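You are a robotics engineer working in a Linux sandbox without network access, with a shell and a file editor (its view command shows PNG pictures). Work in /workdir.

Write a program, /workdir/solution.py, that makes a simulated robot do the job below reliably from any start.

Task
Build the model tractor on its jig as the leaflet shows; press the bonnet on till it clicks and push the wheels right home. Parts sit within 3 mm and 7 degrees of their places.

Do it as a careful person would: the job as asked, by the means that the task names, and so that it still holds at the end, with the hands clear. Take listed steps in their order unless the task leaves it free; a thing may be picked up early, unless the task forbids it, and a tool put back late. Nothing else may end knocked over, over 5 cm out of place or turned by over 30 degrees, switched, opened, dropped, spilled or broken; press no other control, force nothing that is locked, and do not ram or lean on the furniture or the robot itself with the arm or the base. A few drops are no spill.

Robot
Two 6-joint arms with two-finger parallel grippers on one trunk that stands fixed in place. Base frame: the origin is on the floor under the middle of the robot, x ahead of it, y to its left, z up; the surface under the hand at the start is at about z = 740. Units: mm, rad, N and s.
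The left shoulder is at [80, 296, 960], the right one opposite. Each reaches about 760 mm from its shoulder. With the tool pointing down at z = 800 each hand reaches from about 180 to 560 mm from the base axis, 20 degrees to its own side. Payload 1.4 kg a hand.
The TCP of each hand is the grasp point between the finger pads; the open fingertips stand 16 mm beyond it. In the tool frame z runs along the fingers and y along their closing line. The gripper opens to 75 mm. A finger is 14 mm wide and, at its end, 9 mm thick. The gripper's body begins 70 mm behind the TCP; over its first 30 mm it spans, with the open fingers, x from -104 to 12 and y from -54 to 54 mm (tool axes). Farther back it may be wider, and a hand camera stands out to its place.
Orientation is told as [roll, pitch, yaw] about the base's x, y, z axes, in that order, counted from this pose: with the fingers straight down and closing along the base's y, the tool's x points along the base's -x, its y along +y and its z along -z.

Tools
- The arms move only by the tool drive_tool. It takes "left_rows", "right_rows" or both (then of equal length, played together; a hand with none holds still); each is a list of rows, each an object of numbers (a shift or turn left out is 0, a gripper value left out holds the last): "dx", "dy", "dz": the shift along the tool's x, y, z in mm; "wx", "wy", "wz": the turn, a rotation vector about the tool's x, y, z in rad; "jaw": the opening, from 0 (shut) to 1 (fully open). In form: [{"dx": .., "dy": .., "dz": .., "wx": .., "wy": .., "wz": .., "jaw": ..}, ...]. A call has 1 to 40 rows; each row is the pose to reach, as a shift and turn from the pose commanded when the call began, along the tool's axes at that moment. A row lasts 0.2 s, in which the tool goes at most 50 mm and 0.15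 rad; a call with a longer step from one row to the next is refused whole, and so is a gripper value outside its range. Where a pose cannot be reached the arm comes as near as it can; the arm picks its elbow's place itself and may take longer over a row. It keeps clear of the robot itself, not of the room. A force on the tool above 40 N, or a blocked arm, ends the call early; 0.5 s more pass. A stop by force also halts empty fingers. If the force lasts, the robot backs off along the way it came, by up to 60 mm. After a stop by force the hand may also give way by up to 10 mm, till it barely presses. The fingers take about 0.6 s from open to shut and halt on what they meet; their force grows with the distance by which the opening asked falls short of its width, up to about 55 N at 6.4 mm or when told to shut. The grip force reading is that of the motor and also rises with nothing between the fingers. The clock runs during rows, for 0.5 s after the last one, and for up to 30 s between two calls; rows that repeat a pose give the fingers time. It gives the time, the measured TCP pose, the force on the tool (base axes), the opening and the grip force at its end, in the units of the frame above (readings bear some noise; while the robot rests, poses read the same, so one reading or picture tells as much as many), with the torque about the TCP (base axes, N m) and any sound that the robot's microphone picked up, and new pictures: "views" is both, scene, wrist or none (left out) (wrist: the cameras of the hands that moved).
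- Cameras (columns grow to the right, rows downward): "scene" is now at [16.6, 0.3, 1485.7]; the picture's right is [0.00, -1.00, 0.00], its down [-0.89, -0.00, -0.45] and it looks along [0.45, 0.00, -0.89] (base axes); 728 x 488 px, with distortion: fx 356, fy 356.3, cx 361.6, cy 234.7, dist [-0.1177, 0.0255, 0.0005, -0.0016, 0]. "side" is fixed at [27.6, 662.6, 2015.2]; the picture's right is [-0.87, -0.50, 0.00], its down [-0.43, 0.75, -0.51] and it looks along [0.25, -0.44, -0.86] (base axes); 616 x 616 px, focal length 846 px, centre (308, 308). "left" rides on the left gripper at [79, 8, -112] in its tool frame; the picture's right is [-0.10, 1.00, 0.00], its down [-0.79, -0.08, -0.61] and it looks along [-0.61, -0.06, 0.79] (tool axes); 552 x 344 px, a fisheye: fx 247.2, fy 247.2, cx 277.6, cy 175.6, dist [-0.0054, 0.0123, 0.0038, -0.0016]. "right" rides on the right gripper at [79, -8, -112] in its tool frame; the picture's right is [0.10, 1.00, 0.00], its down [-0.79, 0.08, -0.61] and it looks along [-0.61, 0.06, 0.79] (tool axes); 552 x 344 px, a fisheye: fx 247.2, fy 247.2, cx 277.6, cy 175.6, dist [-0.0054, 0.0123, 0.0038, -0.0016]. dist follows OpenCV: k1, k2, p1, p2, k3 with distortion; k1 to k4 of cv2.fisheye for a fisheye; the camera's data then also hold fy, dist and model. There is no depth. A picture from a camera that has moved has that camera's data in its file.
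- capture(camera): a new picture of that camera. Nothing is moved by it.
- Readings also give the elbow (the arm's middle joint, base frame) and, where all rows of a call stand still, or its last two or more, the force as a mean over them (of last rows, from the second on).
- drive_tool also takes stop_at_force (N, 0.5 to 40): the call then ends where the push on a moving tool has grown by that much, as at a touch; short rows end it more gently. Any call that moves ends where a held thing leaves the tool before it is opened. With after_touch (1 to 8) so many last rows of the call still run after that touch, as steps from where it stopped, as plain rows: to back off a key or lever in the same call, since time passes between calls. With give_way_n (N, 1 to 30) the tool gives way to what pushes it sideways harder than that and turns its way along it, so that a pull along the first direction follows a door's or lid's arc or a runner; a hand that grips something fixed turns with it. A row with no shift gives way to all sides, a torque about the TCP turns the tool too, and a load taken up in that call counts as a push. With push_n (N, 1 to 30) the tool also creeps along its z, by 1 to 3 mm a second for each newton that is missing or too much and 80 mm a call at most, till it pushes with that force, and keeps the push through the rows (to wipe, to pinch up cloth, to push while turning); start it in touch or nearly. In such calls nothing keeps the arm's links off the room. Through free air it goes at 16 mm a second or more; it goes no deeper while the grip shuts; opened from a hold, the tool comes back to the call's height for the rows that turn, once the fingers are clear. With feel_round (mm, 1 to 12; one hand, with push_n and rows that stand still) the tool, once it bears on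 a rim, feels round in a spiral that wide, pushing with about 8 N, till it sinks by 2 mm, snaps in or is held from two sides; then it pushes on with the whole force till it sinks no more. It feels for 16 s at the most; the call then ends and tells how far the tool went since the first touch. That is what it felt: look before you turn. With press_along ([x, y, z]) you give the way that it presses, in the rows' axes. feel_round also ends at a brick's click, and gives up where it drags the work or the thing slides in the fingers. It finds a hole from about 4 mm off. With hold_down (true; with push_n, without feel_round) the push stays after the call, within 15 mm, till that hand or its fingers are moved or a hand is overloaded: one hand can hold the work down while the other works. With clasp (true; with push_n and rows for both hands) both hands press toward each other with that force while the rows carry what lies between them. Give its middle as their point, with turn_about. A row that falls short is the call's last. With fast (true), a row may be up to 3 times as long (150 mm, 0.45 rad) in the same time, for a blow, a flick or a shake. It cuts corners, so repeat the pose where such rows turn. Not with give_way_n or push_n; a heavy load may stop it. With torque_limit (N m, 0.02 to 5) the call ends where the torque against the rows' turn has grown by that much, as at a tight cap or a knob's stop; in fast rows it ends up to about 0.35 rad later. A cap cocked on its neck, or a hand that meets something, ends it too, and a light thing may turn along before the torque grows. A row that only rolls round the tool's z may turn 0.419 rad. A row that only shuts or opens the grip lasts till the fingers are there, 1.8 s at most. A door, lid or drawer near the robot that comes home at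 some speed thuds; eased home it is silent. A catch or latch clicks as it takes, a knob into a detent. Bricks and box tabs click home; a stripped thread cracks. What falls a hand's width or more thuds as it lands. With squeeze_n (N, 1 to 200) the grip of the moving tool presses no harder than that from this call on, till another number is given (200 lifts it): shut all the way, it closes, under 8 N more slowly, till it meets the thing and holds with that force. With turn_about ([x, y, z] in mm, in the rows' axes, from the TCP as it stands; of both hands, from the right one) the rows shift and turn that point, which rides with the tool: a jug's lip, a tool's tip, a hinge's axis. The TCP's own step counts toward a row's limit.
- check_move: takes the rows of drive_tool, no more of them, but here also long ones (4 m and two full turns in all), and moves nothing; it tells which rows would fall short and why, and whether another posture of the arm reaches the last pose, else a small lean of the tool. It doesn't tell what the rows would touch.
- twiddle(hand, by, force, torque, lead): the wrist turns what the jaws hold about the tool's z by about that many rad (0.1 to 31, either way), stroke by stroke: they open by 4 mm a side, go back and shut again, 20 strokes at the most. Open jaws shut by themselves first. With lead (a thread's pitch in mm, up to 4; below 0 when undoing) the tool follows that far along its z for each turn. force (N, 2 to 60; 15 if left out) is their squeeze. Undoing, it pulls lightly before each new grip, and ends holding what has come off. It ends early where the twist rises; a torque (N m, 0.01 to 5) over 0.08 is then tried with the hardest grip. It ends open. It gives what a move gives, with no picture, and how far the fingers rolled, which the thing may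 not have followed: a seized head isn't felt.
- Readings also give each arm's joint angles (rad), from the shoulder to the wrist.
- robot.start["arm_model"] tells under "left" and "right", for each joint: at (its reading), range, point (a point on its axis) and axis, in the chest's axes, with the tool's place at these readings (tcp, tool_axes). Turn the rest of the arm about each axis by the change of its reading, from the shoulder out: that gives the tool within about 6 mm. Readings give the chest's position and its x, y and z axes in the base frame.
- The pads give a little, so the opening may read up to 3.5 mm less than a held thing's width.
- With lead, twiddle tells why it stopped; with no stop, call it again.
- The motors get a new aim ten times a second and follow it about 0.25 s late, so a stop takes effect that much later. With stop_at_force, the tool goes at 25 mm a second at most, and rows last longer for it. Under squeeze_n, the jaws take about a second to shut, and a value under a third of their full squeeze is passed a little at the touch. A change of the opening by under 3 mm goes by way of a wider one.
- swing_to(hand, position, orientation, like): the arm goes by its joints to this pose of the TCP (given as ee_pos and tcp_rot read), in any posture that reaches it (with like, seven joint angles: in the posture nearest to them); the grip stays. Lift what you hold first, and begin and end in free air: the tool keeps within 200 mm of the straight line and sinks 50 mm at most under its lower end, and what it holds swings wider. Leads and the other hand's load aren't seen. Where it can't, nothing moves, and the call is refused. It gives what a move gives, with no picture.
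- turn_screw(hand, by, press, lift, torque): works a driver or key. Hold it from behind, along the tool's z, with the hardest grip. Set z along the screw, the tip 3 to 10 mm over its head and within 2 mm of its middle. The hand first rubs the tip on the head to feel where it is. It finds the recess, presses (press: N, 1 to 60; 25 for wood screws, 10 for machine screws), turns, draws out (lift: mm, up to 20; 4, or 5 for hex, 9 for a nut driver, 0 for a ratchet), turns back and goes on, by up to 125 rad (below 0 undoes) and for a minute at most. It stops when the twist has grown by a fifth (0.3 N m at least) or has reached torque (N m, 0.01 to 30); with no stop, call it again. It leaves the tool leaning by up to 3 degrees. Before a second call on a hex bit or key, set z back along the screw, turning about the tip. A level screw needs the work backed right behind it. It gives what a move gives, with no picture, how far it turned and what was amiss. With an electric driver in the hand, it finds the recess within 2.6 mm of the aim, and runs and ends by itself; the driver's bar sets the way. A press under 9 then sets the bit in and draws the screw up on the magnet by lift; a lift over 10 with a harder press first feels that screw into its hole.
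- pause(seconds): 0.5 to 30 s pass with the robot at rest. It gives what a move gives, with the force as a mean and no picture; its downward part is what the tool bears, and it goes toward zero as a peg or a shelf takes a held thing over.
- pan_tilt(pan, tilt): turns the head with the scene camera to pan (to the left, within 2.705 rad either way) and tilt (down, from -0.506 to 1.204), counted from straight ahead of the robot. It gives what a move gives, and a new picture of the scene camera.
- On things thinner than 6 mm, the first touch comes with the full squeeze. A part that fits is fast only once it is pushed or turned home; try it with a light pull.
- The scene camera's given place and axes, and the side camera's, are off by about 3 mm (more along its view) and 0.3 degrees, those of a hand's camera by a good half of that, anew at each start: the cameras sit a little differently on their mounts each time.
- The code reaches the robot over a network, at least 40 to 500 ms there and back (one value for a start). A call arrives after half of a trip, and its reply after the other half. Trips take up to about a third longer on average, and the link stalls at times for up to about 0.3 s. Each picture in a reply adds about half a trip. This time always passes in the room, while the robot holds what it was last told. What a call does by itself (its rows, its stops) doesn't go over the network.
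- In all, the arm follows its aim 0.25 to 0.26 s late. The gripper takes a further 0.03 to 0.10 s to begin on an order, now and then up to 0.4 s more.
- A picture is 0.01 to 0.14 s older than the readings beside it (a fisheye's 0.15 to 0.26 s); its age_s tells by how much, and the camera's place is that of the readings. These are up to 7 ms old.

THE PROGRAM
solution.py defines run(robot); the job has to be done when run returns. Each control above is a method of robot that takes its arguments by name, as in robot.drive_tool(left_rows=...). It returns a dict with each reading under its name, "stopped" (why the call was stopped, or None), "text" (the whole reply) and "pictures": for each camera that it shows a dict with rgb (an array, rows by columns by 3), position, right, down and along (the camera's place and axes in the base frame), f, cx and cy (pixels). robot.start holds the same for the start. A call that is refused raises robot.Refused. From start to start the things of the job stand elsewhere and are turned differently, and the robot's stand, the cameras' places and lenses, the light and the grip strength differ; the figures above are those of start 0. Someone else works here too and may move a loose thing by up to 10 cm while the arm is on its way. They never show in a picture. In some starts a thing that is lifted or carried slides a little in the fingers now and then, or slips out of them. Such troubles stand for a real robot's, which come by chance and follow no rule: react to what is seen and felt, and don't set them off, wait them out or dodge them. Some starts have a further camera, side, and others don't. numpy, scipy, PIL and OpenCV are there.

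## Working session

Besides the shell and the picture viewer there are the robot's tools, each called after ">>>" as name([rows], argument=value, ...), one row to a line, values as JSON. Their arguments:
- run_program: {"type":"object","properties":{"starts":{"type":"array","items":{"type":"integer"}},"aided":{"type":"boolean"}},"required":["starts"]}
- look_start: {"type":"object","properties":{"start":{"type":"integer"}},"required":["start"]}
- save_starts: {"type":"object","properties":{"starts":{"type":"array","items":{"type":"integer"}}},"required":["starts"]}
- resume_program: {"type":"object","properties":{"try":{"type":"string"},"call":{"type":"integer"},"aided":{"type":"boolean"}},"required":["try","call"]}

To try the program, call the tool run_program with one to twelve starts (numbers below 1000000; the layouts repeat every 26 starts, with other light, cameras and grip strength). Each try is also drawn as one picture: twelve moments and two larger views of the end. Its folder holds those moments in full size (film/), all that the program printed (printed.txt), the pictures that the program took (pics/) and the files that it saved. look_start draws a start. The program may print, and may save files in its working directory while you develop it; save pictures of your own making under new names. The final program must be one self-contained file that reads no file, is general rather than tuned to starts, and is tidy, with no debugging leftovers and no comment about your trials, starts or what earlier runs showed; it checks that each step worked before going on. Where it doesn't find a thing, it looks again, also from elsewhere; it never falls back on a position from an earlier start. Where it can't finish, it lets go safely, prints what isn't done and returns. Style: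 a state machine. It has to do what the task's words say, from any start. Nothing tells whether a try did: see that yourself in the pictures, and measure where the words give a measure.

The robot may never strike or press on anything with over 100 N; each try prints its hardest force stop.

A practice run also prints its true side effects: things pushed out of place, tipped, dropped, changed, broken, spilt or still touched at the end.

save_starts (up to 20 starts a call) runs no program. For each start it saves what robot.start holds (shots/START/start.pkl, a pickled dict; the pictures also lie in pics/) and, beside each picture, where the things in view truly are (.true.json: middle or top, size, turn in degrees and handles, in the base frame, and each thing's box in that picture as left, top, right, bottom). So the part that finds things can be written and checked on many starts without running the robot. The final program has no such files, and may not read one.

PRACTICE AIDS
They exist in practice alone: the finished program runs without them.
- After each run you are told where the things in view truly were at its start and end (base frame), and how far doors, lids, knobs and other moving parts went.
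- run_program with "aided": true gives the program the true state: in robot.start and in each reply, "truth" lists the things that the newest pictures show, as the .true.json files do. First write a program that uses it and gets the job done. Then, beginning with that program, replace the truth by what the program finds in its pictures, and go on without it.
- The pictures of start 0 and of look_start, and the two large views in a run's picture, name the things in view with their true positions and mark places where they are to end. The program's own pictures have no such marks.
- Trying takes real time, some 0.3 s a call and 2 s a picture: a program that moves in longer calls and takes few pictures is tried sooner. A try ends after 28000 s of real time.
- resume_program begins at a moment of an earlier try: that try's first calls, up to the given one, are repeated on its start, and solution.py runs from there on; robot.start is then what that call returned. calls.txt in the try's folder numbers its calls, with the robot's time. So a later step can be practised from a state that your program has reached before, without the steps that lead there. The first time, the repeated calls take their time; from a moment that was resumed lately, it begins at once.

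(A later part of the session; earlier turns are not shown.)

```bash
cd /workdir && cat src/68_survey*; sed -n 285,365p runs/037_start159/log.txt | cut -c1-200
```

```text
# ----------------------------------------------------------------------------------------------
# Finding the board and the parts
# ----------------------------------------------------------------------------------------------
MAT_HEIGHT = 750.0
HEAD_AIMS = [(0, 1.05), (0, 0.9), (0.3, 1.0), (-0.3, 1.0), (0, 1.2), (0.6, 0.9), (-0.6, 0.9)]
SEARCH_SPOTS = [(60, -60), (60, 60), (120, -230), (-20, -250), (-100, 0), (100, 260), (-60, 280), (0, 420), (0, -420)]


def cube(middle, half):
    return np.asarray(middle) + box(pm(half), pm(half), (0, half), '')[0][0]


def slanted(d):
    """A price for directions of view: least for one that is steep, but clear of the glare from above."""
    return 6 * (d[:, 2] + 0.83) ** 2 + 8 * np.maximum(-d[:, 2] - 0.9, 0)


def differs(pts, before, after):
    """Whether the colours at some points have changed from one view to another."""
    colours = [view.colours(view.pixels(pts)[0][None])[0] for view in (before, after)]
    return (size(colours[0] - colours[1]) > 45).mean() > 0.15


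class Survey:
    def __init__(self, cell):
        self.cell, self.mistakes = cell, []

    def find_board(self):
        for pan, tilt in HEAD_AIMS:
            board = find_board(self.cell.ask('pan_tilt', pan=pan, tilt=tilt)['pictures']['scene'], MAT_HEIGHT)
            if board is not None:
                return self.cell.set_board(board)
        raise Setback('the board is not to be seen')

    def calibrate(self, arm):
        """Looks at the mat's corners and at the chassis, to learn where the camera and the fingers truly are."""
        cell = self.cell
        targets = [(-60, 230 * arm.sign, 0), (100, 230 * arm.sign, 0), (0, 70, 50), (0, -55, 60)]
        for attempt in range(9):
            if len(arm.calibration.samples) < len(targets):
                cell.go_to_see([arm], cube(targets[len(arm.calibration.samples)], 20), [],
                               lambda d: 2 * (d[:, 2] + 1) + cell.random.random(len(d)), 200, 300)
                view = cell.look(arm)
                if attempt == 0:
                    self.find_fingers(arm, view)
        cell.park(arm)
        if len(arm.calibration.samples) < len(targets):
            raise Setback(f"the {arm.side} camera does not find the mat's grid")

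    @staticmethod
    def find_fingers(arm, view):
        fingers = Shape(both_sides(moved(FINGER.solids, pose(EY * arm.opening / 2)), 1), 2)
        view = copy(view)
        view.cam, view.eye, view.robot, view.trust = arm.read_mount, arm.read_mount[:3, 3], [(PALM, pose())], 1.0
        fit = fit_edges(fingers, pose(), [view], [], leeway(1.7, 0.2))
        arm.mount = inv(fit.pose) @ arm.read_mount
        note('mount', show(fit.pose), '%.2f' % fit.share)

    def find_chassis(self):
        if self.cell.follow_base(self.cell.chassis, self.cell.views) < FAIR_SHARE:
            raise Setback('the chassis is not on its jig')

    def take_stock(self):
        """From the head: notices which loose parts have moved, and finds those whose places are not known."""
        cell = self.cell
        cell.park(*cell.arms)
        view = cell.look_from_head()
        for thing in cell.loose():
            if thing.overview and thing.place is not None and differs(apply(thing.place, thing.shape.skin), thing.overview, view):
                note('changed', thing.kind)
                thing.forget()
            thing.overview = view
        self.find_in_holders(view)
        self.find_in(view)

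    def find_in_holders(self, view):
        cell = self.cell
        for thing in cell.missing():
            for place in HOLDERS.get(thing.kind, []):
                if not any(size(T[:3, 3] - place) < 15 for shape, T in cell.bodies() if shape is thing.shape):
                    patch = Patch(view, place + thing.shape.middle, 80, 1.5, cell.bodies())
                    found = match(thing.shape, pose(place), [patch], 3)
                    note('holder', thing.kind, '%.2f' % found.quality)
                    if found.quality > 0.06:
                        thing.place = pose(place)
                        break

    def find_in(self, view):
        cell = self.cell
        if not cell.missing():
            return
        patch = Patch(view, np.array([60, 0, 8.0]), (280, 560), 2.0, cell.bodies())
        for thing in cell.missing():
            spots = [spot for spot in patch.spots(thing.kind)
                     if not any(kind == thing.kind and size(spot[:2] - at[:2]) < 20 for kind, at in self.mistakes)]
            rivals = sum(MAIN_PAINTS[other.kind] == MAIN_PAINTS[thing.kind] for other in cell.missing())
            found = max((recognise(thing.kind, spot, [view], cell.bodies(), 4 + 0.5 * thing.shape.radius)
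                         for spot in spots[:rivals + 1]), key=lambda found: found.worth, default=None)
            if found and found.quality > 0.15:
                thing.place = found.pose
                patch.allow_for(*thing.body)

    def search(self, thing):
        """Looks round with the hands for a part that the head does not see."""
        cell = self.cell
        for x, y in SEARCH_SPOTS:
            with suppress(Setback):
                arm = cell.go_to_see(cell.arms, cube((x, y, 0), 45), cell.bodies(), lambda d: d[:, 0] + d[:, 2], 230, 330)
                self.find_in(cell.look(arm))
                cell.park(arm)
            if thing.place is not None:
                return
        self.mistakes = []
        raise Setback(f'the {thing.kind} is not to be seen')

    def examine(self, thing):
        """Finds how a part lies, from two sides or more; and its neighbours too, where they show."""
        cell, views = self.cell, []
        spot, pts = thing.middle, apply(thing.place, thing.shape.few_points)
        for _ in range(4):
            seen = np.array([unit(spot - view.eye) for view in views] + [EZ])
            arm = cell.go_to_see(cell.arms, pts, cell.bodies(thing),
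                                 lambda d: slanted(d) + 12 * np.maximum(d @ seen.T - 0.75, 0).sum(1), 160, 260)
            views.append(cell.look(arm))
            if len(views) > 1 and self.identify(thing, views):
                break
        else:
            self.mistakes.append((thing.kind, spot))
            thing.forget()
        if not thing.examined:
            raise Setback(f'the {thing.kind} is not where it seemed to be')
        for other in cell.loose():
            if other.place is not None and not other.examined and size(other.middle - spot) < 130:
                pts = apply(other.place, other.shape.skin)
                if all(view.sees(pts, cell.bodies(other)).mean() > 0.7 for view in views):
                    self.identify(other, views)

    def look_over(self, pts, directions):
        """Views of some points on the tractor, from near each of the directions."""
        cell, views = self.cell, []
        for direction in unit(directions):
            with suppress(Setback):
                views.append(cell.look(cell.go_to_see(cell.free_arms(), pts, [], lambda d: 6 * (1 - d @ direction), 170, 290)))
        if not views:
            raise Setback('no hand can look at the tractor')
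        cell.follow_base(cell.chassis, views)
        return views

    def seating(self, thing, slot, views):
        """Measures a part at its slot, and tells whether it is 'home', 'near' to that or 'away'."""
        cell = self.cell
        seat, way_out = cell.nearest_seat(slot, thing.place), cell.slot_pose(slot)[1]
        guesses = [seat, shifted(seat, way_out * 4), shifted(seat, way_out * slot.depth * 0.7)]
        guesses += [thing.place] * bool(apart(thing.place, seat)[0] < slot.depth + 8)
        fit = max((fit_edges(thing.shape, guess, views, cell.bodies(thing), leeway(1.2, 2.5)) for guess in guesses),
                  key=lambda fit: fit.share - apart(fit.pose, seat)[0] / 100)
        distance, angle = apart(fit.pose, seat)
        note('  seating', slot.name, off(fit.pose, seat), '%.2f %.0f' % (fit.share, fit.length), cell.robot.file)
        if fit.length < 12:
            return 'home'
        if fit.share < FAIR_SHARE:
            return 'away'
        thing.place = fit.pose
        return 'home' if distance < 2.2 and angle < 6.5 else 'near'

    def identify(self, thing, views):
        """Sets the pose of the part that the views show at a thing's place: itself, or one of its paint and size."""
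        cell = self.cell
        rivals = {other.kind: other for other in cell.loose() if not other.examined and other.kind not in HOLDERS
                  and MAIN_PAINTS[other.kind] == MAIN_PAINTS[thing.kind]}
        found, which = max(((recognise(kind, thing.middle, views, cell.bodies(thing), 4 + 0.4 * thing.shape.radius), other)
                            for kind, other in {**rivals, thing.kind: thing}.items()), key=lambda pair: pair[0].worth)
        note('  identify', thing.kind, which.kind, 'q%.2f e%.2f' % (found.quality, found.share), show(found.pose))
        if found.share < 0.42 or found.quality < (0.3 if found.share < 0.58 else 0.12):
            return False
        thing.forget()
        which.place, which.examined = found.pose, True
        return True
  plan 6.2 take/left insert/left
  plan 6.2 take/left insert/left
[532] take front wheel, left
  refit (-0.0 0.0 -0.1|-0.0 -0.0 -0.4) 0.80 67 pics/586_left.png
  reach [0.5 0.2 0.9] [-0.3 -0.1  0.1]
  width 12.3 of 11.9 (0.5 -0.6 0.7|0.1 0.3 -0.1)
  grip (0.2 0.8 -0.0|-0.3 -0.3 -0.1) [57.3 58.2 44.9 57.3] 70 pics/592_left.png
  plan 3.9 insert/left
  plan 3.9 insert/left
[543] insert front wheel, left
  leaning 0.49 0.50 (1.8 0.3 0.8|-0.0 -2.4 0.4)
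  grip (0.0 0.0 0.1|-0.2 0.1 -0.2) [52.8 52.6 47.1 52.7] 179 pics/598_right.png
  finds (0.1 0.2 -0.0|30.1 0.0 -0.2) 0.53 > 0.54 177 2
[549] enter front wheel, left
  leaning 0.45 0.46 (1.5 0.4 0.6|-0.0 -1.9 0.5)
  hover [-22.8 1.6 -3.0|0.3 0.0 0.2] 0.48 0.45 bias [-1.3  1.7 -2.9] [ 0.3 -0.   0.1] (-0.1 0.3 -0.2|-0.0 -0.1 0.2) 2
  leaning 0.46 0.47 (2.0 0.3 0.8|-0.1 -1.7 0.2)
  peck [0. 0. 0.] -0.0 [-0.  -0.5 -0.4] [-16.4 -0.5 -0.3|0.1 0.7 0.2] 0.49 0.46 pics/607_right.png
  leaning 0.41 0.47 (2.9 0.3 0.9|-0.0 -3.4 0.0)
  wiggle -0.1 [ 0.   0.2 -2.1] 0.53 0.41 (0.2 0.2 -0.2|-0.0 -0.2 -0.3)
  leaning 0.47 0.48 (1.8 0.3 0.6|-0.0 -1.6 0.1)
  peck [-0.   0.1  0.1] -4.0 [ 0.   0.2 -0.1] [-12.4 0.2 -0.2|-0.0 -0.2 -0.2] 0.48 0.47 pics/615_right.png
[565] push_home front wheel, left
  leaning 0.42 0.43 (1.4 0.4 0.6|-0.1 -1.3 -0.2)
  pressed 3 [-2.4 0.2 -0.1|0.0 0.1 -0.7] 0.48 0.42 [-4.8, -0.5, 2.3] base (0.2 0.4 0.0|-0.0 0.0 -0.3) pics/619_right.png
  leaning 0.42 0.43 (1.3 0.4 0.5|-0.1 -1.3 -0.2)
  pressed 4 [-2.1 0.1 -0.3|-0.1 -0.2 -0.4] 0.48 0.42 [-0.3, 0.2, 4.9] base (0.1 0.4 0.0|-0.0 0.0 -0.3) pics/623_right.png
   >> 575 heard: pop
  leaning 0.40 0.42 (1.4 0.6 0.4|-0.3 -1.6 -0.2)
  pressed 4 [-0.0 0.4 -0.2|0.5 0.7 0.2] 0.50 0.40 [-2.4, -0.7, 0.6] base (0.1 0.6 -0.1|-0.1 -0.1 -0.3) pics/627_right.png
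[577] release front wheel, left
  leaves 3.5 0.35 [-3.1 -1.8 -0.5  3.   8.7 12.4 16.  20.5]
  leaning 0.44 0.45 (1.9 0.6 0.5|0.2 -2.0 -0.2)
  seating front wheel, left [-3.2 -0.3 -0.7|0.1 0.1 0.5] 0.61 177 pics/633_right.png
[583] check front wheel, left
  seating front wheel, left [-3.2 0.2 -0.5|-0.1 -0.5 0.5] 0.64 332 pics/640_right.png
[589] grip_again front wheel, left
!! the front wheel is not right home
  refit (0.3 -0.2 -0.1|0.0 0.1 0.2) 0.62 67 pics/645_left.png
  reach [-0.6  0.4 -0.8] [-0.2  0.2  0.2]
  width 12.1 of 11.9 (-1.3 1.7 0.3|-0.2 0.0 -0.1)
[597] push_home front wheel, left
  grip (0.2 0.4 -1.0|0.0 -0.1 0.0) [56.9 58.5 32.  55.6] 58 pics/651_left.png
  pressed 3 [0.3 -0.5 -1.0|0.5 0.0 -1.2] 0.58 0.52 [-3.0, -0.2, 2.9] base (-0.2 0.6 0.1|0.0 -0.0 -0.2) pics/651_left.png
[600] release front wheel, left
  leaves 3.5 0.35 [-3.6 -2.3  0.3  4.7  9.8 11.6 15.3 20.1]
  seating front wheel, left [-2.1 -0.3 -0.6|0.1 -0.4 0.2] 0.54 56 pics/656_left.png
[605] tick_off front wheel, left
   truth chassis [370.0, -50.0, 816.0] -91.0 0
[605] choose rear wheel, right
[605] grip_again bonnet
!! the bonnet is not right home
  refit (1.7 -0.8 0.9|0.6 0.6 -3.5) 0.70 166 pics/659_left.png
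  reach [-1.2  2.2  0.3] [0.7 0.2 0.1]
  reach [-0.9 -0.3  0.4] [ 0.1  0.2 -0.3]
   >> 613 heard: snap
  width 36.0 of 36.2 (0.4 0.6 0.6|-0.1 0.1 -0.2)
[613] push_home bonnet
  grip (-0.0 -0.2 0.0|-0.1 0.0 0.0) [55.8 56.8 57.  56.4] 155 pics/668_left.png
  pressed 14 [1.9 0.7 1.2|0.9 -0.6 -2.2] 0.56 0.60 [2.5, -4.1, 1.0] base (-0.2 -0.4 0.0|-0.0 0.0 0.3) pics/668_left.png
  pressed 22 [1.7 0.9 1.3|0.1 -0.6 -2.3] 0.56 0.61 [5.3, -5.8, 2.2] base (-0.1 -0.2 0.1|-0.0 -0.0 0.3) pics/671_left.png
  pressed 31 [1.8 0.6 1.1|0.7 -0.2 -2.4] 0.56 0.61 [4.3, -4.0, 5.6] base (-0.0 -0.2 0.0|-0.0 0.0 0.3) pics/674_left.png
[622] release bonnet
  leaves 26.0 0.0 [ 9.4 12.5 12.5 13.1 16.  19.9 21.1 21. ]
   >> 624 heard: pop
  seating bonnet [1.6 0.4 1.2|0.7 0.7 -2.6] 0.70 168 pics/679_left.png
[627] tick_off bonnet
   truth chassis [371.0, -50.0, 816.0] -89.0 0
[627] choose rear wheel, right
[627] grip_again bonnet
!! the bonnet is not right home
  refit (0.0 0.2 0.3|0.2 0.1 0.1) 0.69 165 pics/682_left.png
  reach [-1.   0.3  0.5] [ 0.3  0.3 -0.2]
   >> 633 heard: snap
  width 35.9 of 36.2 (-0.3 0.6 0.4|-0.5 -0.0 -0.2)
[633] push_home bonnet
  grip (-0.1 -2.2 -1.0|0.8 -0.0 -0.1) [57.9 59.6 59.5 58.2] 152 pics/688_left.png
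  pressed 14 [1.8 0.9 0.9|0.6 -0.1 -2.2] 0.60 0.60 [2.5, -3.0, 1.2] base (0.1 -0.2 0.0|-0.0 0.0 0.5) pics/688_left.png
  pressed 22 [1.6 1.2 1.1|0.1 -0.6 -2.0] 0.59 0.58 [6.8, -5.6, 1.4] base (-0.1 -0.1 0.1|-0.0 0.0 0.4) pics/691_left.png
  pressed 31 [1.6 1.0 1.1|0.6 -0.3 -2.0] 0.60 0.61 [-0.5, 3.3, 2.3] base (-0.0 -0.1 0.0|-0.0 0.0 0.4) pics/694_left.png
[642] release bonnet
```

```bash
cd /workdir && cat src/45_models.py; cat dev/a2.py; python3 dev/a2.py 037_start159 0577 6 -20 70 70 140
```

```text
# ----------------------------------------------------------------------------------------------
# Models (mm). The chassis lies in the board frame; each part has its axes as on the tractor.
# ----------------------------------------------------------------------------------------------
TABLE_Z, TABLE_FRONT, SIDE_WALL = -10.0, -174.0, -660.0
MIRROR_Y = np.diag([1.0, -1.0, 1.0, 1.0])

CHASSIS = Shape(
    box(pm(14.9), (10.2, 93.7), (38.4, 45.4), 'grey') + box(pm(14.8), (-75.6, 10.2), (38.4, 63.3), 'grey')
    + box(pm(14.85), (-0.6, 8.7), (63.3, 85.6), 'grey') + box(pm(33.7), pm(4.7, 70.05), (27.6, 37.4), 'grey')
    + pocket(0, 80.9, 12.9, 7.0, 1.5, (45.4, 51.5), 'grey') + pocket(0, 39.8, 12.1, 25.2, 1.5, (45.4, 50.6), 'grey')
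    + pocket(0, -56, 7.8, 7.8, 1.6, (63.3, 72.6), 'grey') + box(pm(6.8), (-93.9, -75.6), (39.5, 42.7), 'black')
    + rod(2, (0, -16), 4.7, (63.3, 93.7), 'black', 12) + rod(2, (0, -16), 2.8, (93.7, 105.2), 'black', 12)
    + both_sides(box((14.8, 35.7), pm(11.6, -55), (41.7, 58.4), 'grey')
                 + pocket(28, -55, 2.45, 9.5, 2.2, (58.4, 68.6), 'grey')
                 + box((14.8, 31.8), (-42.6, -4.1), (41.5, 43.5), 'black')
                 + rod(0, (-55, 49.7), 3.5, (35.7, 60), 'steel', 12)
                 + rod(0, (70, 31.7), 2.4, (33.7, 50.1), 'steel', 12)), 2.5)
JIG = Shape(box(pm(11.9), (94.7, 100.8), (0, 43.8), 'wood') + box(pm(14), (44.1, 58), (0, 38), 'wood')
            + box(pm(14), (-70, -50), (0, 38), 'wood')
            + both_sides(box((15.5, 20.9), (44.1, 58), (0, 43.7), 'wood')
                         + box((15.5, 20.9), (-1.8, 7.9), (0, 43.6), 'wood')
                         + box((8.1, 17.8), (-82.9, -76.6), (0, 47.8), 'wood')), 3)
HOLDERS = {'exhaust': [(55, 160, 0)], 'front wheel': [(135, -135, 24.2), (135, -230, 24.2)],
           'rear wheel': [(-80, -190, 41), (20, -250, 41)]}
FIXTURES = [(JIG, pose()), (Shape(rod(2, (0, 0), 7.7, (0, 7.6), 'wood', 12)), pose(HOLDERS['exhaust'][0]))]
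FIXTURES += [(Shape(pocket(0, 0, *half, 4, (0, height), 'wood')), pose((x, y, 0)))
             for half, height, places in (((2.7, 9.8), 8, [(145, 110, 0), (145, 5, 0)]),
                                          ((7.5, 16), 5.5, HOLDERS['front wheel']),
                                          ((12, 27.5), 6, HOLDERS['rear wheel'])) for x, y, _ in places]


def bonnet_solids():
    roof = [(s * x, z) for x, z in ((18.1, 15.7), (15.4, 19.3), (9, 21.6), (3, 22.3)) for s in (-1, 1)]
    top = [(x, y, z) for x, z in roof for y in (-45.9, 42.3)] + [(x, 46.1, 9.9 + 0.37 * z) for x, z in roof]
    top += [(x, y, 14.7) for x in pm(18.1) for y in (-45.9, 46.1)]
    return ([(np.array(top), 'red')] + both_sides(box((16.4, 18.1), (-45.9, 46.1), (0, 14.7), 'red'))
            + box(pm(16.4), (44.1, 46.1), (4.2, 14.7), 'red') + rod(2, (0, -28.8), 3.2, (21.5, 23.7), 'steel', 12)
            + rod(2, (0, 17.1), 6.4, (21.5, 31.6), 'black', 16) + rod(2, (0, 17.1), 3.3, (30, 31.62), 'hole', 12))


def steering_solids():
    a, b = np.arange(21) * np.pi / 10, (np.arange(6) + 0.5) * np.pi / 3
    r, z = 15.3 + 1.6 * np.cos(b), 9.7 + 1.6 * np.sin(b)
    spoke = box(pm(1.3), (-14.2, -6), (9, 10.4), 'steel')
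    return (rod(2, (0, 0), 6.3, (0, 11.75), 'black', 16) + rod(2, (0, 0), 3.3, (-0.02, 11.77), 'hole', 12)
            + loft([np.stack([r * np.cos(t), r * np.sin(t), z], 1) for t in a], 'black')
            + [solid for k in (0, 120, 240) for solid in moved(spoke, spin(EZ, k))])


def mudguard_solids():
    def arc(radius):
        a = np.linspace(-0.7, 0.7, 9)
        return np.stack([radius * np.sin(a), radius * np.cos(a) - 9], 1)

    roof = [[(x, *p) for x in (-1.8, 16.6) for p in pair] for pair in zip(arc(47.3), arc(49.55))]
    return (box(pm(1.85), pm(8.85), (0, 10.4), 'red') + loft(roof, 'red')
            + prism(0, [(-11.9, 10.4), (11.9, 10.4), *arc(48.5)], pm(1.75), 'red'))


def wheel_solids(radius, half, rim, boss, boss_half, bore):
    return (rod(0, (0, 0), radius, pm(half), 'black', 28) + rod(0, (0, 0), rim, pm(half + 0.2), 'cream', 24)
            + rod(0, (0, 0), boss, pm(boss_half), 'cream', 12) + rod(0, (0, 0), bore, pm(boss_half + 0.02), 'hole', 12))


SHAPES = {
    'chassis': CHASSIS,
    'radiator': Shape(box(pm(11.9), pm(5.85), (0, 39.4), 'black') + box(pm(10.4), pm(5.87), (7, 38), 'grille')),
    'engine': Shape(box(pm(10.9), pm(23.8), (0, 21.2), 'green') + box(pm(7.7), pm(21), (21.2, 30.2), 'steel')
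                    + [solid for y in (-15, -5, 5, 15) for solid in rod(0, (y, 15), 2, pm(10.92), 'black', 8)]),
    'bonnet': Shape(bonnet_solids(), 2),
    'exhaust': Shape(rod(2, (0, 0), 2.75, (0, 9.7), 'black', 12) + rod(2, (0, 0), 5.8, (9.7, 33.4), 'steel', 16)
                     + rod(2, (0, 0), 2.35, (33.4, 51.7), 'black', 12), 1.2),
    'seat': Shape(box(pm(6.85), pm(6.85), (0, 15.3), 'black') + box(pm(13.55), (-12.3, 11.7), (15.3, 18.3), 'yellow')
                  + prism(0, [(-13.7, 18.3), (-9.4, 18.3), (-14.5, 36.5), (-9.4, 36.7)], pm(13.3), 'yellow')),
    'steering wheel': Shape(steering_solids()),
    'mudguard': Shape(mudguard_solids()),
    'front wheel': Shape(wheel_solids(23.5, 5.75, 15.3, 7.3, 6.45, 3.1)),
    'rear wheel': Shape(wheel_solids(41.35, 10.05, 26.7, 7.5, 10.9, 4.1), 2.5),
}

FINGER_SOLIDS = loft([[(x, y, z) for x in (back, 5.9) for y in (inner, outer)] for z, back, inner, outer in (
    (14.5, -5.4, -0.1, 2.4), (2.4, -17, 0, 4.25), (-17.6, -34.2, 1.1, 8.9), (-34.6, -50, 2.2, 16.7),
    (-55.6, -76, 4.1, 24.5), (-64, -76, 4.1, 24.5))], 'robot')
PALM_SOLIDS = (box((-104, 8), pm(42), (-100, -63), 'robot') + rod(2, (-44, 0), 30, (-200, -100), 'robot', 8)
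               + box((-102, -70), pm(30), (-114, -100), 'robot'))
FINGER = Shape(FINGER_SOLIDS + box((-102, -76), (4, 25), (-64, -54), 'robot'), 2.5)
PALM = Shape(PALM_SOLIDS)
FINGER_HULL = Shape([(np.vstack([FINGER.corners, box(pm(7), (0, 9), (-20, 16), '')[0][0]]), 'robot')])
PALM_HULL = Shape(PALM_SOLIDS + box((-10, 80), pm(13), (-127, -115), 'robot')
                  + moved(box(pm(12), pm(21), (-23, 1), 'robot'), spin(EY, -37.7, (79, 0, -112))))
LIMB = Shape([(46 * unit(box(pm(1), pm(1), pm(1), '')[0][0].tolist() + [*np.eye(3), *-np.eye(3)]), 'robot')])


def finger_poses(tool, opening):
    finger = pose(np.multiply.outer(opening, EY / 2))
    return [tool @ finger, tool @ MIRROR_Y @ finger]
exec(open('/workdir/dev/world.py').read())
# close-ups of the last N views of a snapshot: RUN_startS SNAP N x y z span
job=unsnap(f'/workdir/runs/{sys.argv[1]}/snap_{sys.argv[2]}*.pkl')[0]; c=job.cell
ims=[closeup(v,np.array(sys.argv[4:7],float),float(sys.argv[7]),[],[],px=400,text=str(i)) for i,v in enumerate(c.views[-int(sys.argv[3]):])]
out(ims,4)
```

View /workdir/v/a.png

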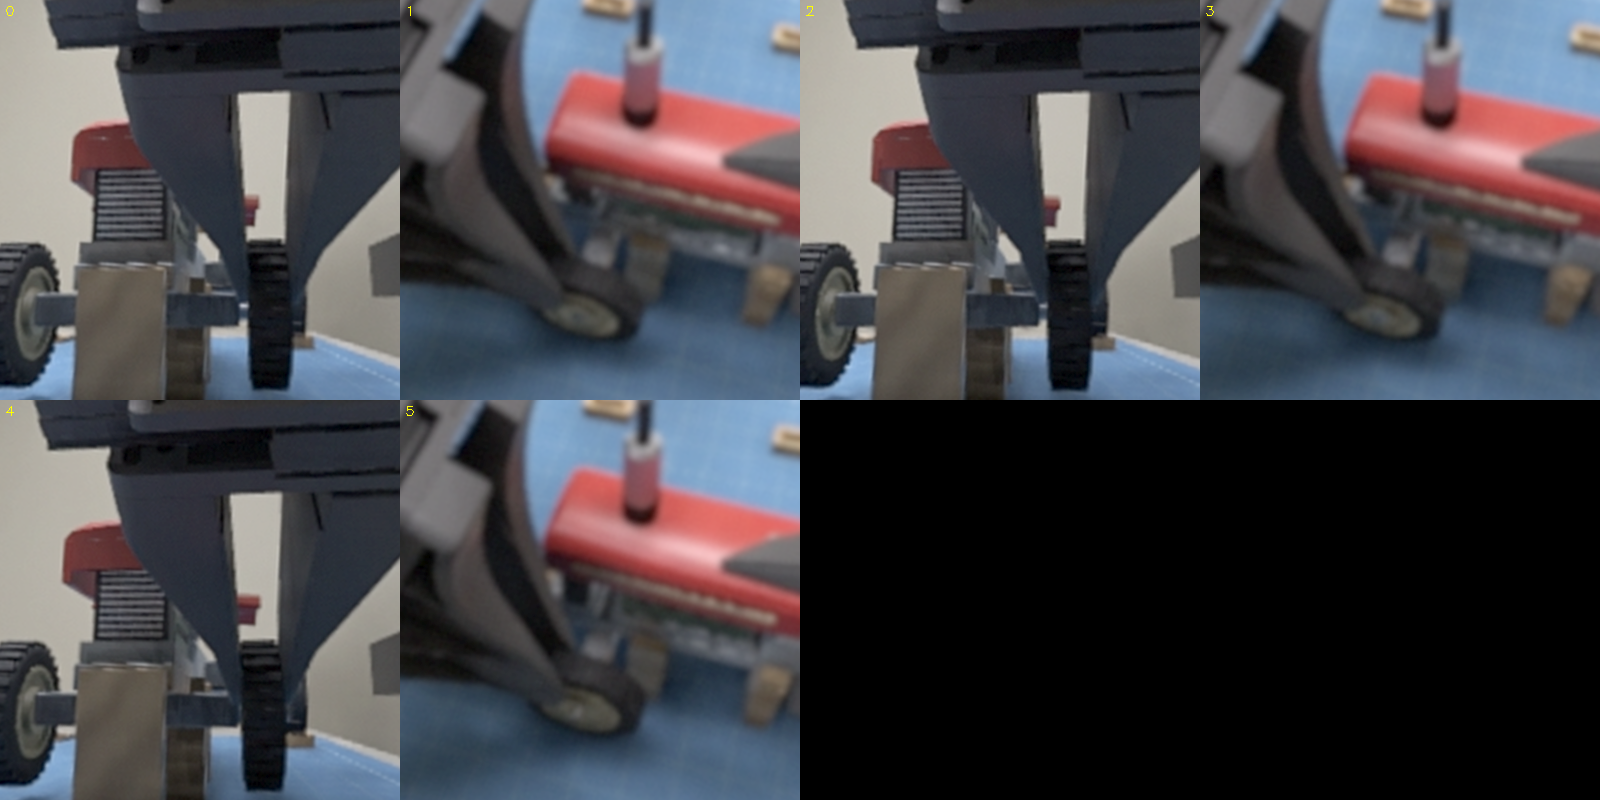

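```bash
cd /workdir && cat src/70_plan*
```

```text
# ----------------------------------------------------------------------------------------------
# Grasps, and the order of grasps that takes a part from where it is to its slot
# ----------------------------------------------------------------------------------------------
def roof_pinch(degrees, x, line, width, price):
    """A pinch on a mudguard's roof, at some angle from its top."""
    R = spin(EX, degrees)[:3, :3]
    return R @ (x, 0, 48.4 if line is EZ else 45) - 9 * EZ, R @ line, width, price


# Where the pads may meet a part: the point between them, the closing line, the width, and a price.
PINCHES = {
    'engine': [((0, 0, 18), EX, 21.8, 0), ((0, 10, 18), EX, 21.8, 0.3), ((0, 0, 14), EY, 47.6, 0.2),
               ((0, 0, 15.1), EZ, 30.2, 0.4)],
    'radiator': [((0, 0, 29), EX, 23.8, 0), ((0, 0, 31), EY, 11.7, 0.2), ((0, 0, 20), EX, 23.8, 0.2),
                 ((0, 0, 9), EY, 11.7, 0.4)],
    'bonnet': [((0, y, 13), EX, 36.2, abs(y) / 50) for y in (0, -18, 18)],
    'exhaust': [((0, 0, 27), EX, 11.6, 0), ((0, 0, 17), EX, 11.6, 0.4)],
    'seat': [((0, -7, 23), EX, 27.1, 0), ((0, -11.5, 31), EY, 4.8, 0.8), ((0, -1, 19), EY, 25.4, 1.5),
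             ((0, -11.5, 32), EX, 26.6, 0.8), ((0, 0, 7), EX, 13.7, 0.3), ((0, 0, 7), EY, 13.7, 0.3)],
    'steering wheel': [((0, 0, 9.7), swung(EZ, deg(a), EX), 33.8, 0) for a in (0, 15, 30, 45)],
    'mudguard': [((7.4, 0, 28), EY, 63.8, 0.5), ((12, 0, 28), EY, 63.8, 0.8), ((0, 0, 10), EX, 3.6, 0.3)]
    + [roof_pinch(a, 7.4, EX, 18.4, 0.2 + abs(a) / 60) for a in (0, -25, 25)]
    + [roof_pinch(a, 11, EZ, 3.0, 0.4) for a in range(-33, 34, 11)],
    'front wheel': [((0, 0, 0), EY, 47.0, 0), ((0, 0, 16), EX, 11.9, 0.2)],
    'rear wheel': [((0, 0, 32), EX, 20.5, 0), ((0, 0, 35.5), EX, 20.5, 0.5), ((0, 0, 37.5), EX, 20.5, 1.0)],
}
BACK_OFF, DESCENT = 42.0, 45.0
LIFT, HOVERS = 25.0, (21.0, 17.0, 13.0)
SPARE_TO_TAKE, SPARE_TO_LEAVE, SPARED_IF_TIGHT = 14.0, 8.0, 7.0
REGRASP_PRICE = 3.0
LEANS = pose(9 * EZ) @ spin(EX, np.array([0, -9, 9, -18, 18])) @ pose(-9 * EZ)


def open_for(width, spare=SPARE_TO_TAKE):
    return np.minimum(width + spare, FULL_OPENING)


@lru_cache
def grasps(kind):
    """Tool poses in the part's frame that hold it, with their widths and prices."""
    rows = []
    for point, line, width, price in PINCHES[kind]:
        for angle, y in product(range(0, 360, 5), (line, -line)):
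            fingers = swung(line, deg(angle), unit(np.cross(line, EY if abs(line[0]) > 0.99 else EX)))
            depth, extra = (11, 0.4) if angle % 10 else (6, 0)
            rows.append((pose(point - depth * fingers, np.stack([np.cross(y, fingers), y, fingers], 1)), width, price + extra))
    tools, widths, prices = map(np.array, zip(*rows))
    part = Obstacles([(SHAPES[kind], pose())])
    good = np.ones(len(tools), bool)
    for back, opening, room in ((0, widths + 1, -1.2), (2, open_for(widths), 2.5), (BACK_OFF, 0, 3)):
        good &= part.distance(hand_bodies(backed(tools, back), opening), 6.0) > room
    return SimpleNamespace(tools=tools[good], widths=widths[good], prices=prices[good])


def backed(tools, distance=BACK_OFF):
    return tools @ pose(-distance * EZ)


def squeeze_for(kind, width):
    """Squeezed hard between two thin edges, a part may roll out of the fingers."""
    return 20 if (kind, width) in (('mudguard', 63.8), ('seat', 25.4)) else 200


def shortfall(value, good, least, stretch=1e-9):
    """A price that grows to 1 as a value falls from good to least, and steeply for a last stretch below that."""
    price = (np.maximum(good - value, 0) / (good - least)) ** 2 + 4 * np.maximum(least - value, 0) / stretch
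    return np.where(value < least - stretch, np.inf, price)


class Choices:
    """What each grasp costs an arm with a part at some sites, for each turn that leaves the part as it is
    and each lean of the hand that the closing fingers would even out.

    The prices begin as lower bounds; the room round the hand is checked only at sites that are asked about."""

    def __init__(self, cell, arm, thing, sites, some, way_out, spare, overshoot, leans):
        self.cell, self.arm, self.obstacles = cell, arm, Obstacles(cell.bodies(thing))
        self.way_out, self.way_on = way_out, -overshoot * unit(way_out)
        turns = symmetries(thing.kind)
        self.places, self.leans = sites[:, None] @ np.tile(turns, (len(leans), 1, 1)), np.repeat(leans, len(turns), 0)
        self.some, self.openings = some, open_for(some.widths, np.array([[spare], [spare - SPARED_IF_TIGHT]]))
        self.prices = np.full(self.places.shape[:2] + some.widths.shape, np.inf)
        self.tight = np.zeros(self.prices.shape, np.int8)
        which = np.nonzero(self.places[:, :, 2, :3] @ some.tools[:, :3, 2].T < 0.2)
        tools = self.tools(*which)
        near = arm.chain.ik(cell.board @ tools)[1] > 0
        which, tools = tuple(index[near] for index in which), tools[near]
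        if len(tools):
            ground = ground_distance(corners(hand_bodies(tools, self.openings[0, which[2]], FINGER, PALM))).min(-1)
            uneven = np.abs(self.leans[which[1], 1, 2]) * (some.widths[which[2]] + 15)
            self.prices[which] = (shortfall(ground, 3.0, -0.5, 1.5) + 3 * shortfall(-uneven, 0, -9) ** 0.5
                                  + 0.8 * np.maximum(tools[:, 2, 2] + 0.7, 0) + arm.dislike(tools))
        self.exact, self.least = np.isinf(self.prices), self.prices.min(1)

    def tools(self, site, turns, grasp):
        return self.places[site, turns] @ self.some.tools[grasp] @ self.leans[turns]

    def step(self, kind, site, grasp):
        best = self.prices[site, :, grasp].argmin()
        return SimpleNamespace(kind=kind, arm=self.arm, place=self.places[site, best], lean=self.leans[best],
                               grasp=self.some.tools[grasp], width=self.some.widths[grasp],
                               opening=self.openings[self.tight[site, best, grasp], grasp])

    def crowding(self, tools, openings, grace, stretch):
        """A price for the nearness of other things to the hand, as it comes and goes."""
        prices = np.zeros(len(tools))
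        for passed in (tools, backed(tools, BACK_OFF / 2), backed(tools), shifted(tools, self.way_out)):
            good = np.isfinite(prices)
            room = self.obstacles.distance(hand_bodies(passed[good], openings[good]), 9.0)
            prices[good] += shortfall(room + grace[good], 9.0, 0.5, stretch) / 2
        return prices

    def check(self, site):
        """Makes the least prices at a site exact; tells whether any was not."""
        prices, exact = self.prices[site], self.exact[site]
        for rounds in count():
            which = np.nonzero(~exact[prices.argmin(0), np.arange(prices.shape[1])])[0]
            if len(which) == 0:
                self.least[site] = prices.min(0)
                return rounds > 0
            turns = prices[:, which].argmin(0)
            tools, openings = self.tools(site, turns, which), self.openings[0, which]
            ends = np.stack([tools, backed(tools), shifted(tools, self.way_out), shifted(tools, self.way_on)])
            links, margin = self.arm.links_for(ends, 1)
            bulk = corners(self.arm.limbs(links[:3], ends[:3]) + [(PALM_HULL, ends[:3])])
            whole = np.concatenate([bulk, corners(hand_bodies(ends[:3], openings)[:2])], -2)
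            grace = 1.5 * np.isinf(self.some.prices[which])
            extra = shortfall(margin.min(0) + grace / 75, 0.2, 0.05, 0.025)
            extra += shortfall(ground_distance(bulk).min((0, 2)) + grace, 15, 5, 4)
            extra += shortfall(furniture_distance(whole).min((0, 2)) + grace, 25, 1, 2)
            extra += shortfall(self.arm.trunk_room(links[[1, 2]], openings).min(0) + 2 * grace, 30, 6, 3)
            crowding = np.full(len(which), np.inf)
            for tight, stretch in enumerate((0.1, 2.3)):
                rest = np.isfinite(extra) & np.isinf(crowding)
                crowding[rest] = 2.5 * tight + self.crowding(tools[rest], self.openings[tight, which[rest]], grace[rest], stretch)
                self.tight[site, turns[rest], which[rest]] = tight
            prices[turns, which] += extra + crowding
            exact[turns, which] = True


class Meetings:
    """What it costs to pass a part in the air from each grasp of one arm to each grasp of the other."""

    def __init__(self, cell, giver, thing, some):
        self.cell, self.giver, self.taker, self.some = cell, giver, cell.other(giver), some
        turns = symmetries(thing.kind)
        self.turns = turns[::max(1, len(turns) // 16)]
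        self.onward = (self.turns[:, None] @ some.tools).reshape(-1, 4, 4)
        facing = (some.tools[:, :3, 2] @ self.onward[:, :3, 2].T).astype(np.float32)
        self.prices = REGRASP_PRICE + shortfall(-facing, 0.0, -0.5).astype(np.float32)
        self.exact, self.spots = np.isinf(self.prices), {}

    @cached_property
    def held_out(self):
        """Tool poses (base frame) in which the giver can hold a part out between the arms."""
        draw, n = self.cell.random.uniform, 4000
        tools = pose(np.stack([draw(300, 430, n), draw(-90, 90, n), draw(930, 1030, n)], 1),
                     Rotation.random(n, random_state=1).as_matrix())
        tools = tools[(self.giver.chain.ik(tools)[1] > 0.25) & (tools[:, 2, 2] < 0.2)][:250]
        return tools[self.prices_for(self.giver, tools) < 1]

    def prices_for(self, arm, tools):
        margin = np.minimum(*(arm.chain.ik(T)[1] for T in (tools, backed(tools, 50))))
        prices = shortfall(margin, 0.3, 0.1) + 0.5 * np.maximum(tools[..., 2, 2] + 0.5, 0)
        good = np.isfinite(prices)
        if good.any():
            tools = inv(self.cell.board) @ tools[good]
            pts = corners([(PALM_HULL, tools), (PALM_HULL, backed(tools, 50))])
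            room = np.minimum(furniture_distance(pts), trunk_distance(apply(self.cell.board, pts)) - 20)
            prices[good] += shortfall(room.min(-1), 40, 20) + shortfall(pts[..., 2].min(-1), 150, 125) + arm.dislike(tools)
        return prices

    def check(self, gives, takes):
        """Makes the prices of these pairs of grasps exact."""
        widths = self.some.widths
        for give in np.unique(gives):
            some = takes[gives == give]
            tools, openings = inv(self.some.tools[give]) @ self.onward[some], open_for(widths[some % len(widths)])
            extra = np.zeros(len(some))
            for opening, ours, theirs in ((widths[give], 0, 0), (widths[give], 0, 15), (open_for(widths[give]), 0, 0),
                                          (open_for(widths[give]), 15, 0)):
                good, hand = np.isfinite(extra), Obstacles(hand_bodies(backed(pose(), ours), opening))
                near = hand.distance(hand_bodies(backed(tools[good], theirs), openings[good]), 10.0)
                extra[good] += shortfall(near, 10.0, 4.0) / 3
            for i in np.nonzero(np.isfinite(extra))[0]:
                prices = self.prices_for(self.taker, self.held_out @ tools[i])
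                extra[i] += prices.min()
                self.spots[give, some[i]] = inv(self.cell.board) @ self.held_out[prices.argmin()]
            self.prices[give, some] += extra
            self.exact[give, some] = True


def resting_sites(cell, thing, least_steadiness):
    """Poses in which a part can be set down at free spots of the mat, and a price for each."""
    shape, spots = thing.shape, np.mgrid[-85:110:15, -265:270:15, 15:16].reshape(3, -1).T.astype(float)
    room = np.min([other.outside(apply(inv(T), spots)) for other, T in cell.bodies(thing)], 0)
    room = np.minimum(room - shape.radius, 60) * (beyond_mat(spots) < -shape.radius - 3)
    spots = [spots[np.argmax(room - size(spots[:, :2] - wish) / 6)] for wish in ((-40, 210), (-80, 0), (20, -150))]
    sites, prices = zip(*[(pose(spot) @ T @ pose(R=R) @ pose(-shape.middle), 10 / steadiness) for spot in spots
                          for steadiness, R in rests(thing.kind) if steadiness > least_steadiness for T in turns_about(EZ, 8)])
    return set_down(shape, np.array(sites)), np.array(prices)


def grasp_held(thing):
    return SimpleNamespace(tools=inv(thing.grip)[None], widths=np.array([thing.width]), prices=np.array([np.inf]))


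def easiest_take(cell, thing, way_out):
    """The step that gets a part into a free hand most easily, or None."""
    some, options = grasps(thing.kind), []
    for arm in cell.free_arms():
        choices = Choices(cell, arm, thing, thing.place[None], some, way_out, SPARE_TO_TAKE, 3, LEANS[:1])
        choices.check(0)
        prices = choices.least[0] + some.prices
        options.append((prices.min(), choices.step('take', 0, prices.argmin())))
    price, step = min(options, key=lambda option: option[0])
    return step if np.isfinite(price) else None


def easiest_rest(cell, thing):
    """The step that sets a held part down most easily, or None."""
    sites, prices = resting_sites(cell, thing, 3)
    choices = Choices(cell, thing.hand, thing, sites, grasp_held(thing), EZ * LIFT, SPARE_TO_TAKE, 3, LEANS[:1])
    for site in range(len(sites)):
        choices.check(site)
    prices = prices + choices.least[:, 0]
    return choices.step('put_down', prices.argmin(), 0) if np.isfinite(prices.min()) else None


def pushed(shape, T, point, way, length):
    """The poses that a lying part passes as a fingertip pushes a point of it along a level way."""
    poses = [T]
    for _ in range(int(length / 5)):
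        lever = (point - apply(poses[-1], shape.middle)) * (1, 1, 0)
        angle = np.degrees(np.cross(lever, 5 * way)[2] / (lever @ lever + (0.6 * shape.radius) ** 2))
        poses.append(pose(point + 5 * way) @ spin(EZ, angle) @ pose(-point) @ poses[-1])
        point = point + 5 * way
    return np.array(poses)


def free_pushes(cell, thing):
    """Pushes, at random, that leave a part clear of all else and on the same level."""
    shape, obstacles, pushes = thing.shape, Obstacles(cell.bodies(thing)), []
    skin = apply(thing.place, shape.skin)
    skin = skin[skin[:, 2] < skin[:, 2].min() + 14]
    for angle, share, length in cell.random.uniform((0, 0.1, 15), (2 * np.pi, 0.9, 65), (120, 3)):
        way, across = swung(EZ, angle, EX), skin @ swung(EZ, angle, EY)
        point = skin[np.argmin(skin @ way + 3 * np.abs(across - across.min() - share * np.ptp(across)))]
        poses = pushed(shape, thing.place, point, way, length)
        room, pts = obstacles.distance([(shape, poses)]), apply(poses[-1], shape.corners)
        if (room.min() > min(room[0] - 0.5, 4) and np.ptp(set_down(shape, poses)[:, 2, 3]) < 2
                and apart(poses[0], poses[-1])[1] < 50 and furniture_distance(pts).min() > 0 and pts[:, 0].min() > TABLE_FRONT + 30):
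            pushes.append(SimpleNamespace(kind='nudge', start=point - 16 * way, shift=way * (length + 8), place=poses[-1]))
    return pushes[:40]


def easiest_nudge(cell, thing):
    """The push with shut fingers that brings a part to where it is most easily taken, else nearer; or None."""
    pushes, some = free_pushes(cell, thing), grasps(thing.kind)
    sites = np.array([thing.place] + [push.place for push in pushes])
    prices = 30 + apply(sites, thing.shape.middle)[:, 0] / 10
    for arm in cell.arms:
        choices = Choices(cell, arm, thing, sites, some, EZ * LIFT, SPARE_TO_TAKE, 3, LEANS[:1])
        for site in range(len(sites)):
            choices.check(site)
        prices = np.minimum(prices, (choices.least + some.prices).min(1))
    options = []
    for price, push in sorted(zip(prices[1:], pushes), key=lambda pair: pair[0]):
        ground = TABLE_Z * (beyond_mat(push.start) > 8)
        for arm in cell.arms:
            tools = pose(push.start) @ cell.tool_turns(arm, push.start, 500) @ pose(-14 * EZ)
            tools = shifted(tools, np.outer(ground + 3 - corners(hand_bodies(tools, 0)[:2])[..., 2].min(-1), EZ))
            tools = tools[arm.chain.ik(cell.board @ tools)[1] > 0.03][:120]
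            extra = np.zeros(len(tools))
            for shift, left_out in ((0, None), (DESCENT * EZ / 2, None), (DESCENT * EZ, None), (push.shift / 2, thing), (push.shift, thing)):
                good = np.isfinite(extra)
                if good.any():
                    links, margin = arm.links_for(shifted(tools[good], shift), 1)
                    room = cell.clearance(arm, links, cell.obstacles(arm, left_out=left_out), False, 0)
                    extra[good] += (shortfall(margin, 0.2, 0.04) + shortfall(np.minimum(room, arm.trunk_room(links, 0)), 4, 1)) / 3
            if np.isfinite(extra).any():
                options.append((price + extra.min(), SimpleNamespace(arm=arm, tool=tools[extra.argmin()], **vars(push))))
        if len(options) > 3:
            break
    note('  nudges', len(pushes), np.sort(prices[1:])[:6], [round(float(option[0]), 1) for option in options])
    return min(options, key=lambda option: option[0])[1] if options else None


class Plan:
    """The cheapest way for a part into a slot, by at most three changes of grasp; step is what to do first."""

    def __init__(self, cell, thing, slot):
        self.cell, self.thing, self.some = cell, thing, grasps(thing.kind)
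        if thing.hand:
            self.some = SimpleNamespace(**{key: np.concatenate([held, getattr(self.some, key)])
                                           for key, held in vars(grasp_held(thing)).items()})
        place, way_out = cell.slot_pose(slot)
        self.fits = self.choices(place[None], way_out * (slot.depth + min(HOVERS)), SPARE_TO_LEAVE, 8)
        self.entry = np.full((2, len(self.some.tools)), np.inf)
        if thing.hand:
            self.entry[cell.arms.index(thing.hand), 0] = 0
        else:
            self.picks = self.choices(thing.place[None], leans=LEANS[:1] if thing.kind in HOLDERS else LEANS)
            for a, choices in enumerate(self.picks):
                choices.check(0)
                self.entry[a] = choices.least[0] + self.some.prices
        for choices in self.fits:
            choices.check(0)
        self.price, self.step = self.solve(0)
        for changes, worth_it in ((2, REGRASP_PRICE + 0.5), (3, 4 * REGRASP_PRICE)):
            if self.price > worth_it and np.isfinite(self.entry).any():
                self.price, self.step = next(filter(None, map(self.solve, [changes] * 700)), (self.price, self.step))

    def choices(self, sites, way_out=EZ * LIFT, spare=SPARE_TO_TAKE, overshoot=8.0, leans=LEANS[:1]):
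        return [Choices(self.cell, arm, self.thing, sites, self.some, way_out, spare, overshoot, leans)
                for arm in self.cell.arms]

    @cached_property
    def meetings(self):
        return [Meetings(self.cell, arm, self.thing, self.some) for arm in self.cell.arms]

    @cached_property
    def stations(self):
        """The choices at free spots of the mat, with the part set down in each way; and each such site's price."""
        if self.thing.kind in HOLDERS:
            return self.choices(pose(1000 * EZ)[None]), np.array([np.inf])
        sites, prices = resting_sites(self.cell, self.thing, 9)
        return self.choices(sites), prices + REGRASP_PRICE

    def solve(self, changes):
        """The price and the first step; None if a lower bound on the way had to be made exact."""
        arms, some = self.cell.arms, self.some
        values, options = [np.array([choices.least[0] for choices in self.fits])], []
        for _ in range(changes):
            (stations, site_prices), onward = self.stations, values[-1] + some.prices
            from_site = site_prices + np.min([(stations[a].least + onward[a]).min(1) for a in (0, 1)], 0)
            by_site = [choices.least + from_site[:, None] for choices in stations]
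            by_hand = [meetings.prices + np.tile(onward[1 - a], len(meetings.turns)).astype(np.float32)
                       for a, meetings in enumerate(self.meetings)]
            options.append((by_site, by_hand))
            values.append(np.array([np.minimum.reduce([values[0][a], by_site[a].min(0), by_hand[a].min(1)]) for a in (0, 1)]))
        entry, price, steps = self.entry, (self.entry + values[-1]).min(), []
        while np.isfinite(price):
            a, g = np.unravel_index((entry + values[-1]).argmin(), entry.shape)
            if not steps and not self.thing.hand:
                steps.append(self.picks[a].step('take', 0, g))
            if values[0][a, g] <= values.pop()[a, g] if len(values) > 1 else True:
                steps.append(self.fits[a].step('insert', 0, g))
                note('  plan %.1f' % price, *[f'{step.kind}/{step.arm.side}' for step in steps])
                return price, steps[0]
            by_site, by_hand = options.pop()
            if by_site[a][:, g].min() <= by_hand[a][g].min():
                stations, site = self.stations[0], by_site[a][:, g].argmin()
                if any([choices.check(site) for choices in stations]):
                    return None
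                steps.append(stations[a].step('put_down', site, g))
                entry = np.array([choices.least[site] + some.prices for choices in stations])
            else:
                meetings, taken = self.meetings[a], by_hand[a][g].argmin()
                if not meetings.exact[g, taken]:
                    totals = np.where(meetings.exact, np.inf, by_hand[a] + entry[a][:, None].astype(np.float32))
                    rows = np.argsort(totals.min(1))[:4]
                    best = np.argsort(totals[rows], 1)[:, :50]
                    finite = np.isfinite(np.take_along_axis(totals[rows], best, 1))
                    meetings.check(rows[np.nonzero(finite)[0]], best[finite])
                    return None
                width = some.widths[taken % len(some.widths)]
                steps.append(SimpleNamespace(kind='hand_over', arm=arms[a], tool=meetings.spots[g, taken], lean=pose(),
                                             grasp=meetings.onward[taken], width=width, opening=open_for(width)))
                entry = np.full(entry.shape, np.inf)
                entry[1 - a, taken % len(some.widths)] = 0
        return np.inf, None
```

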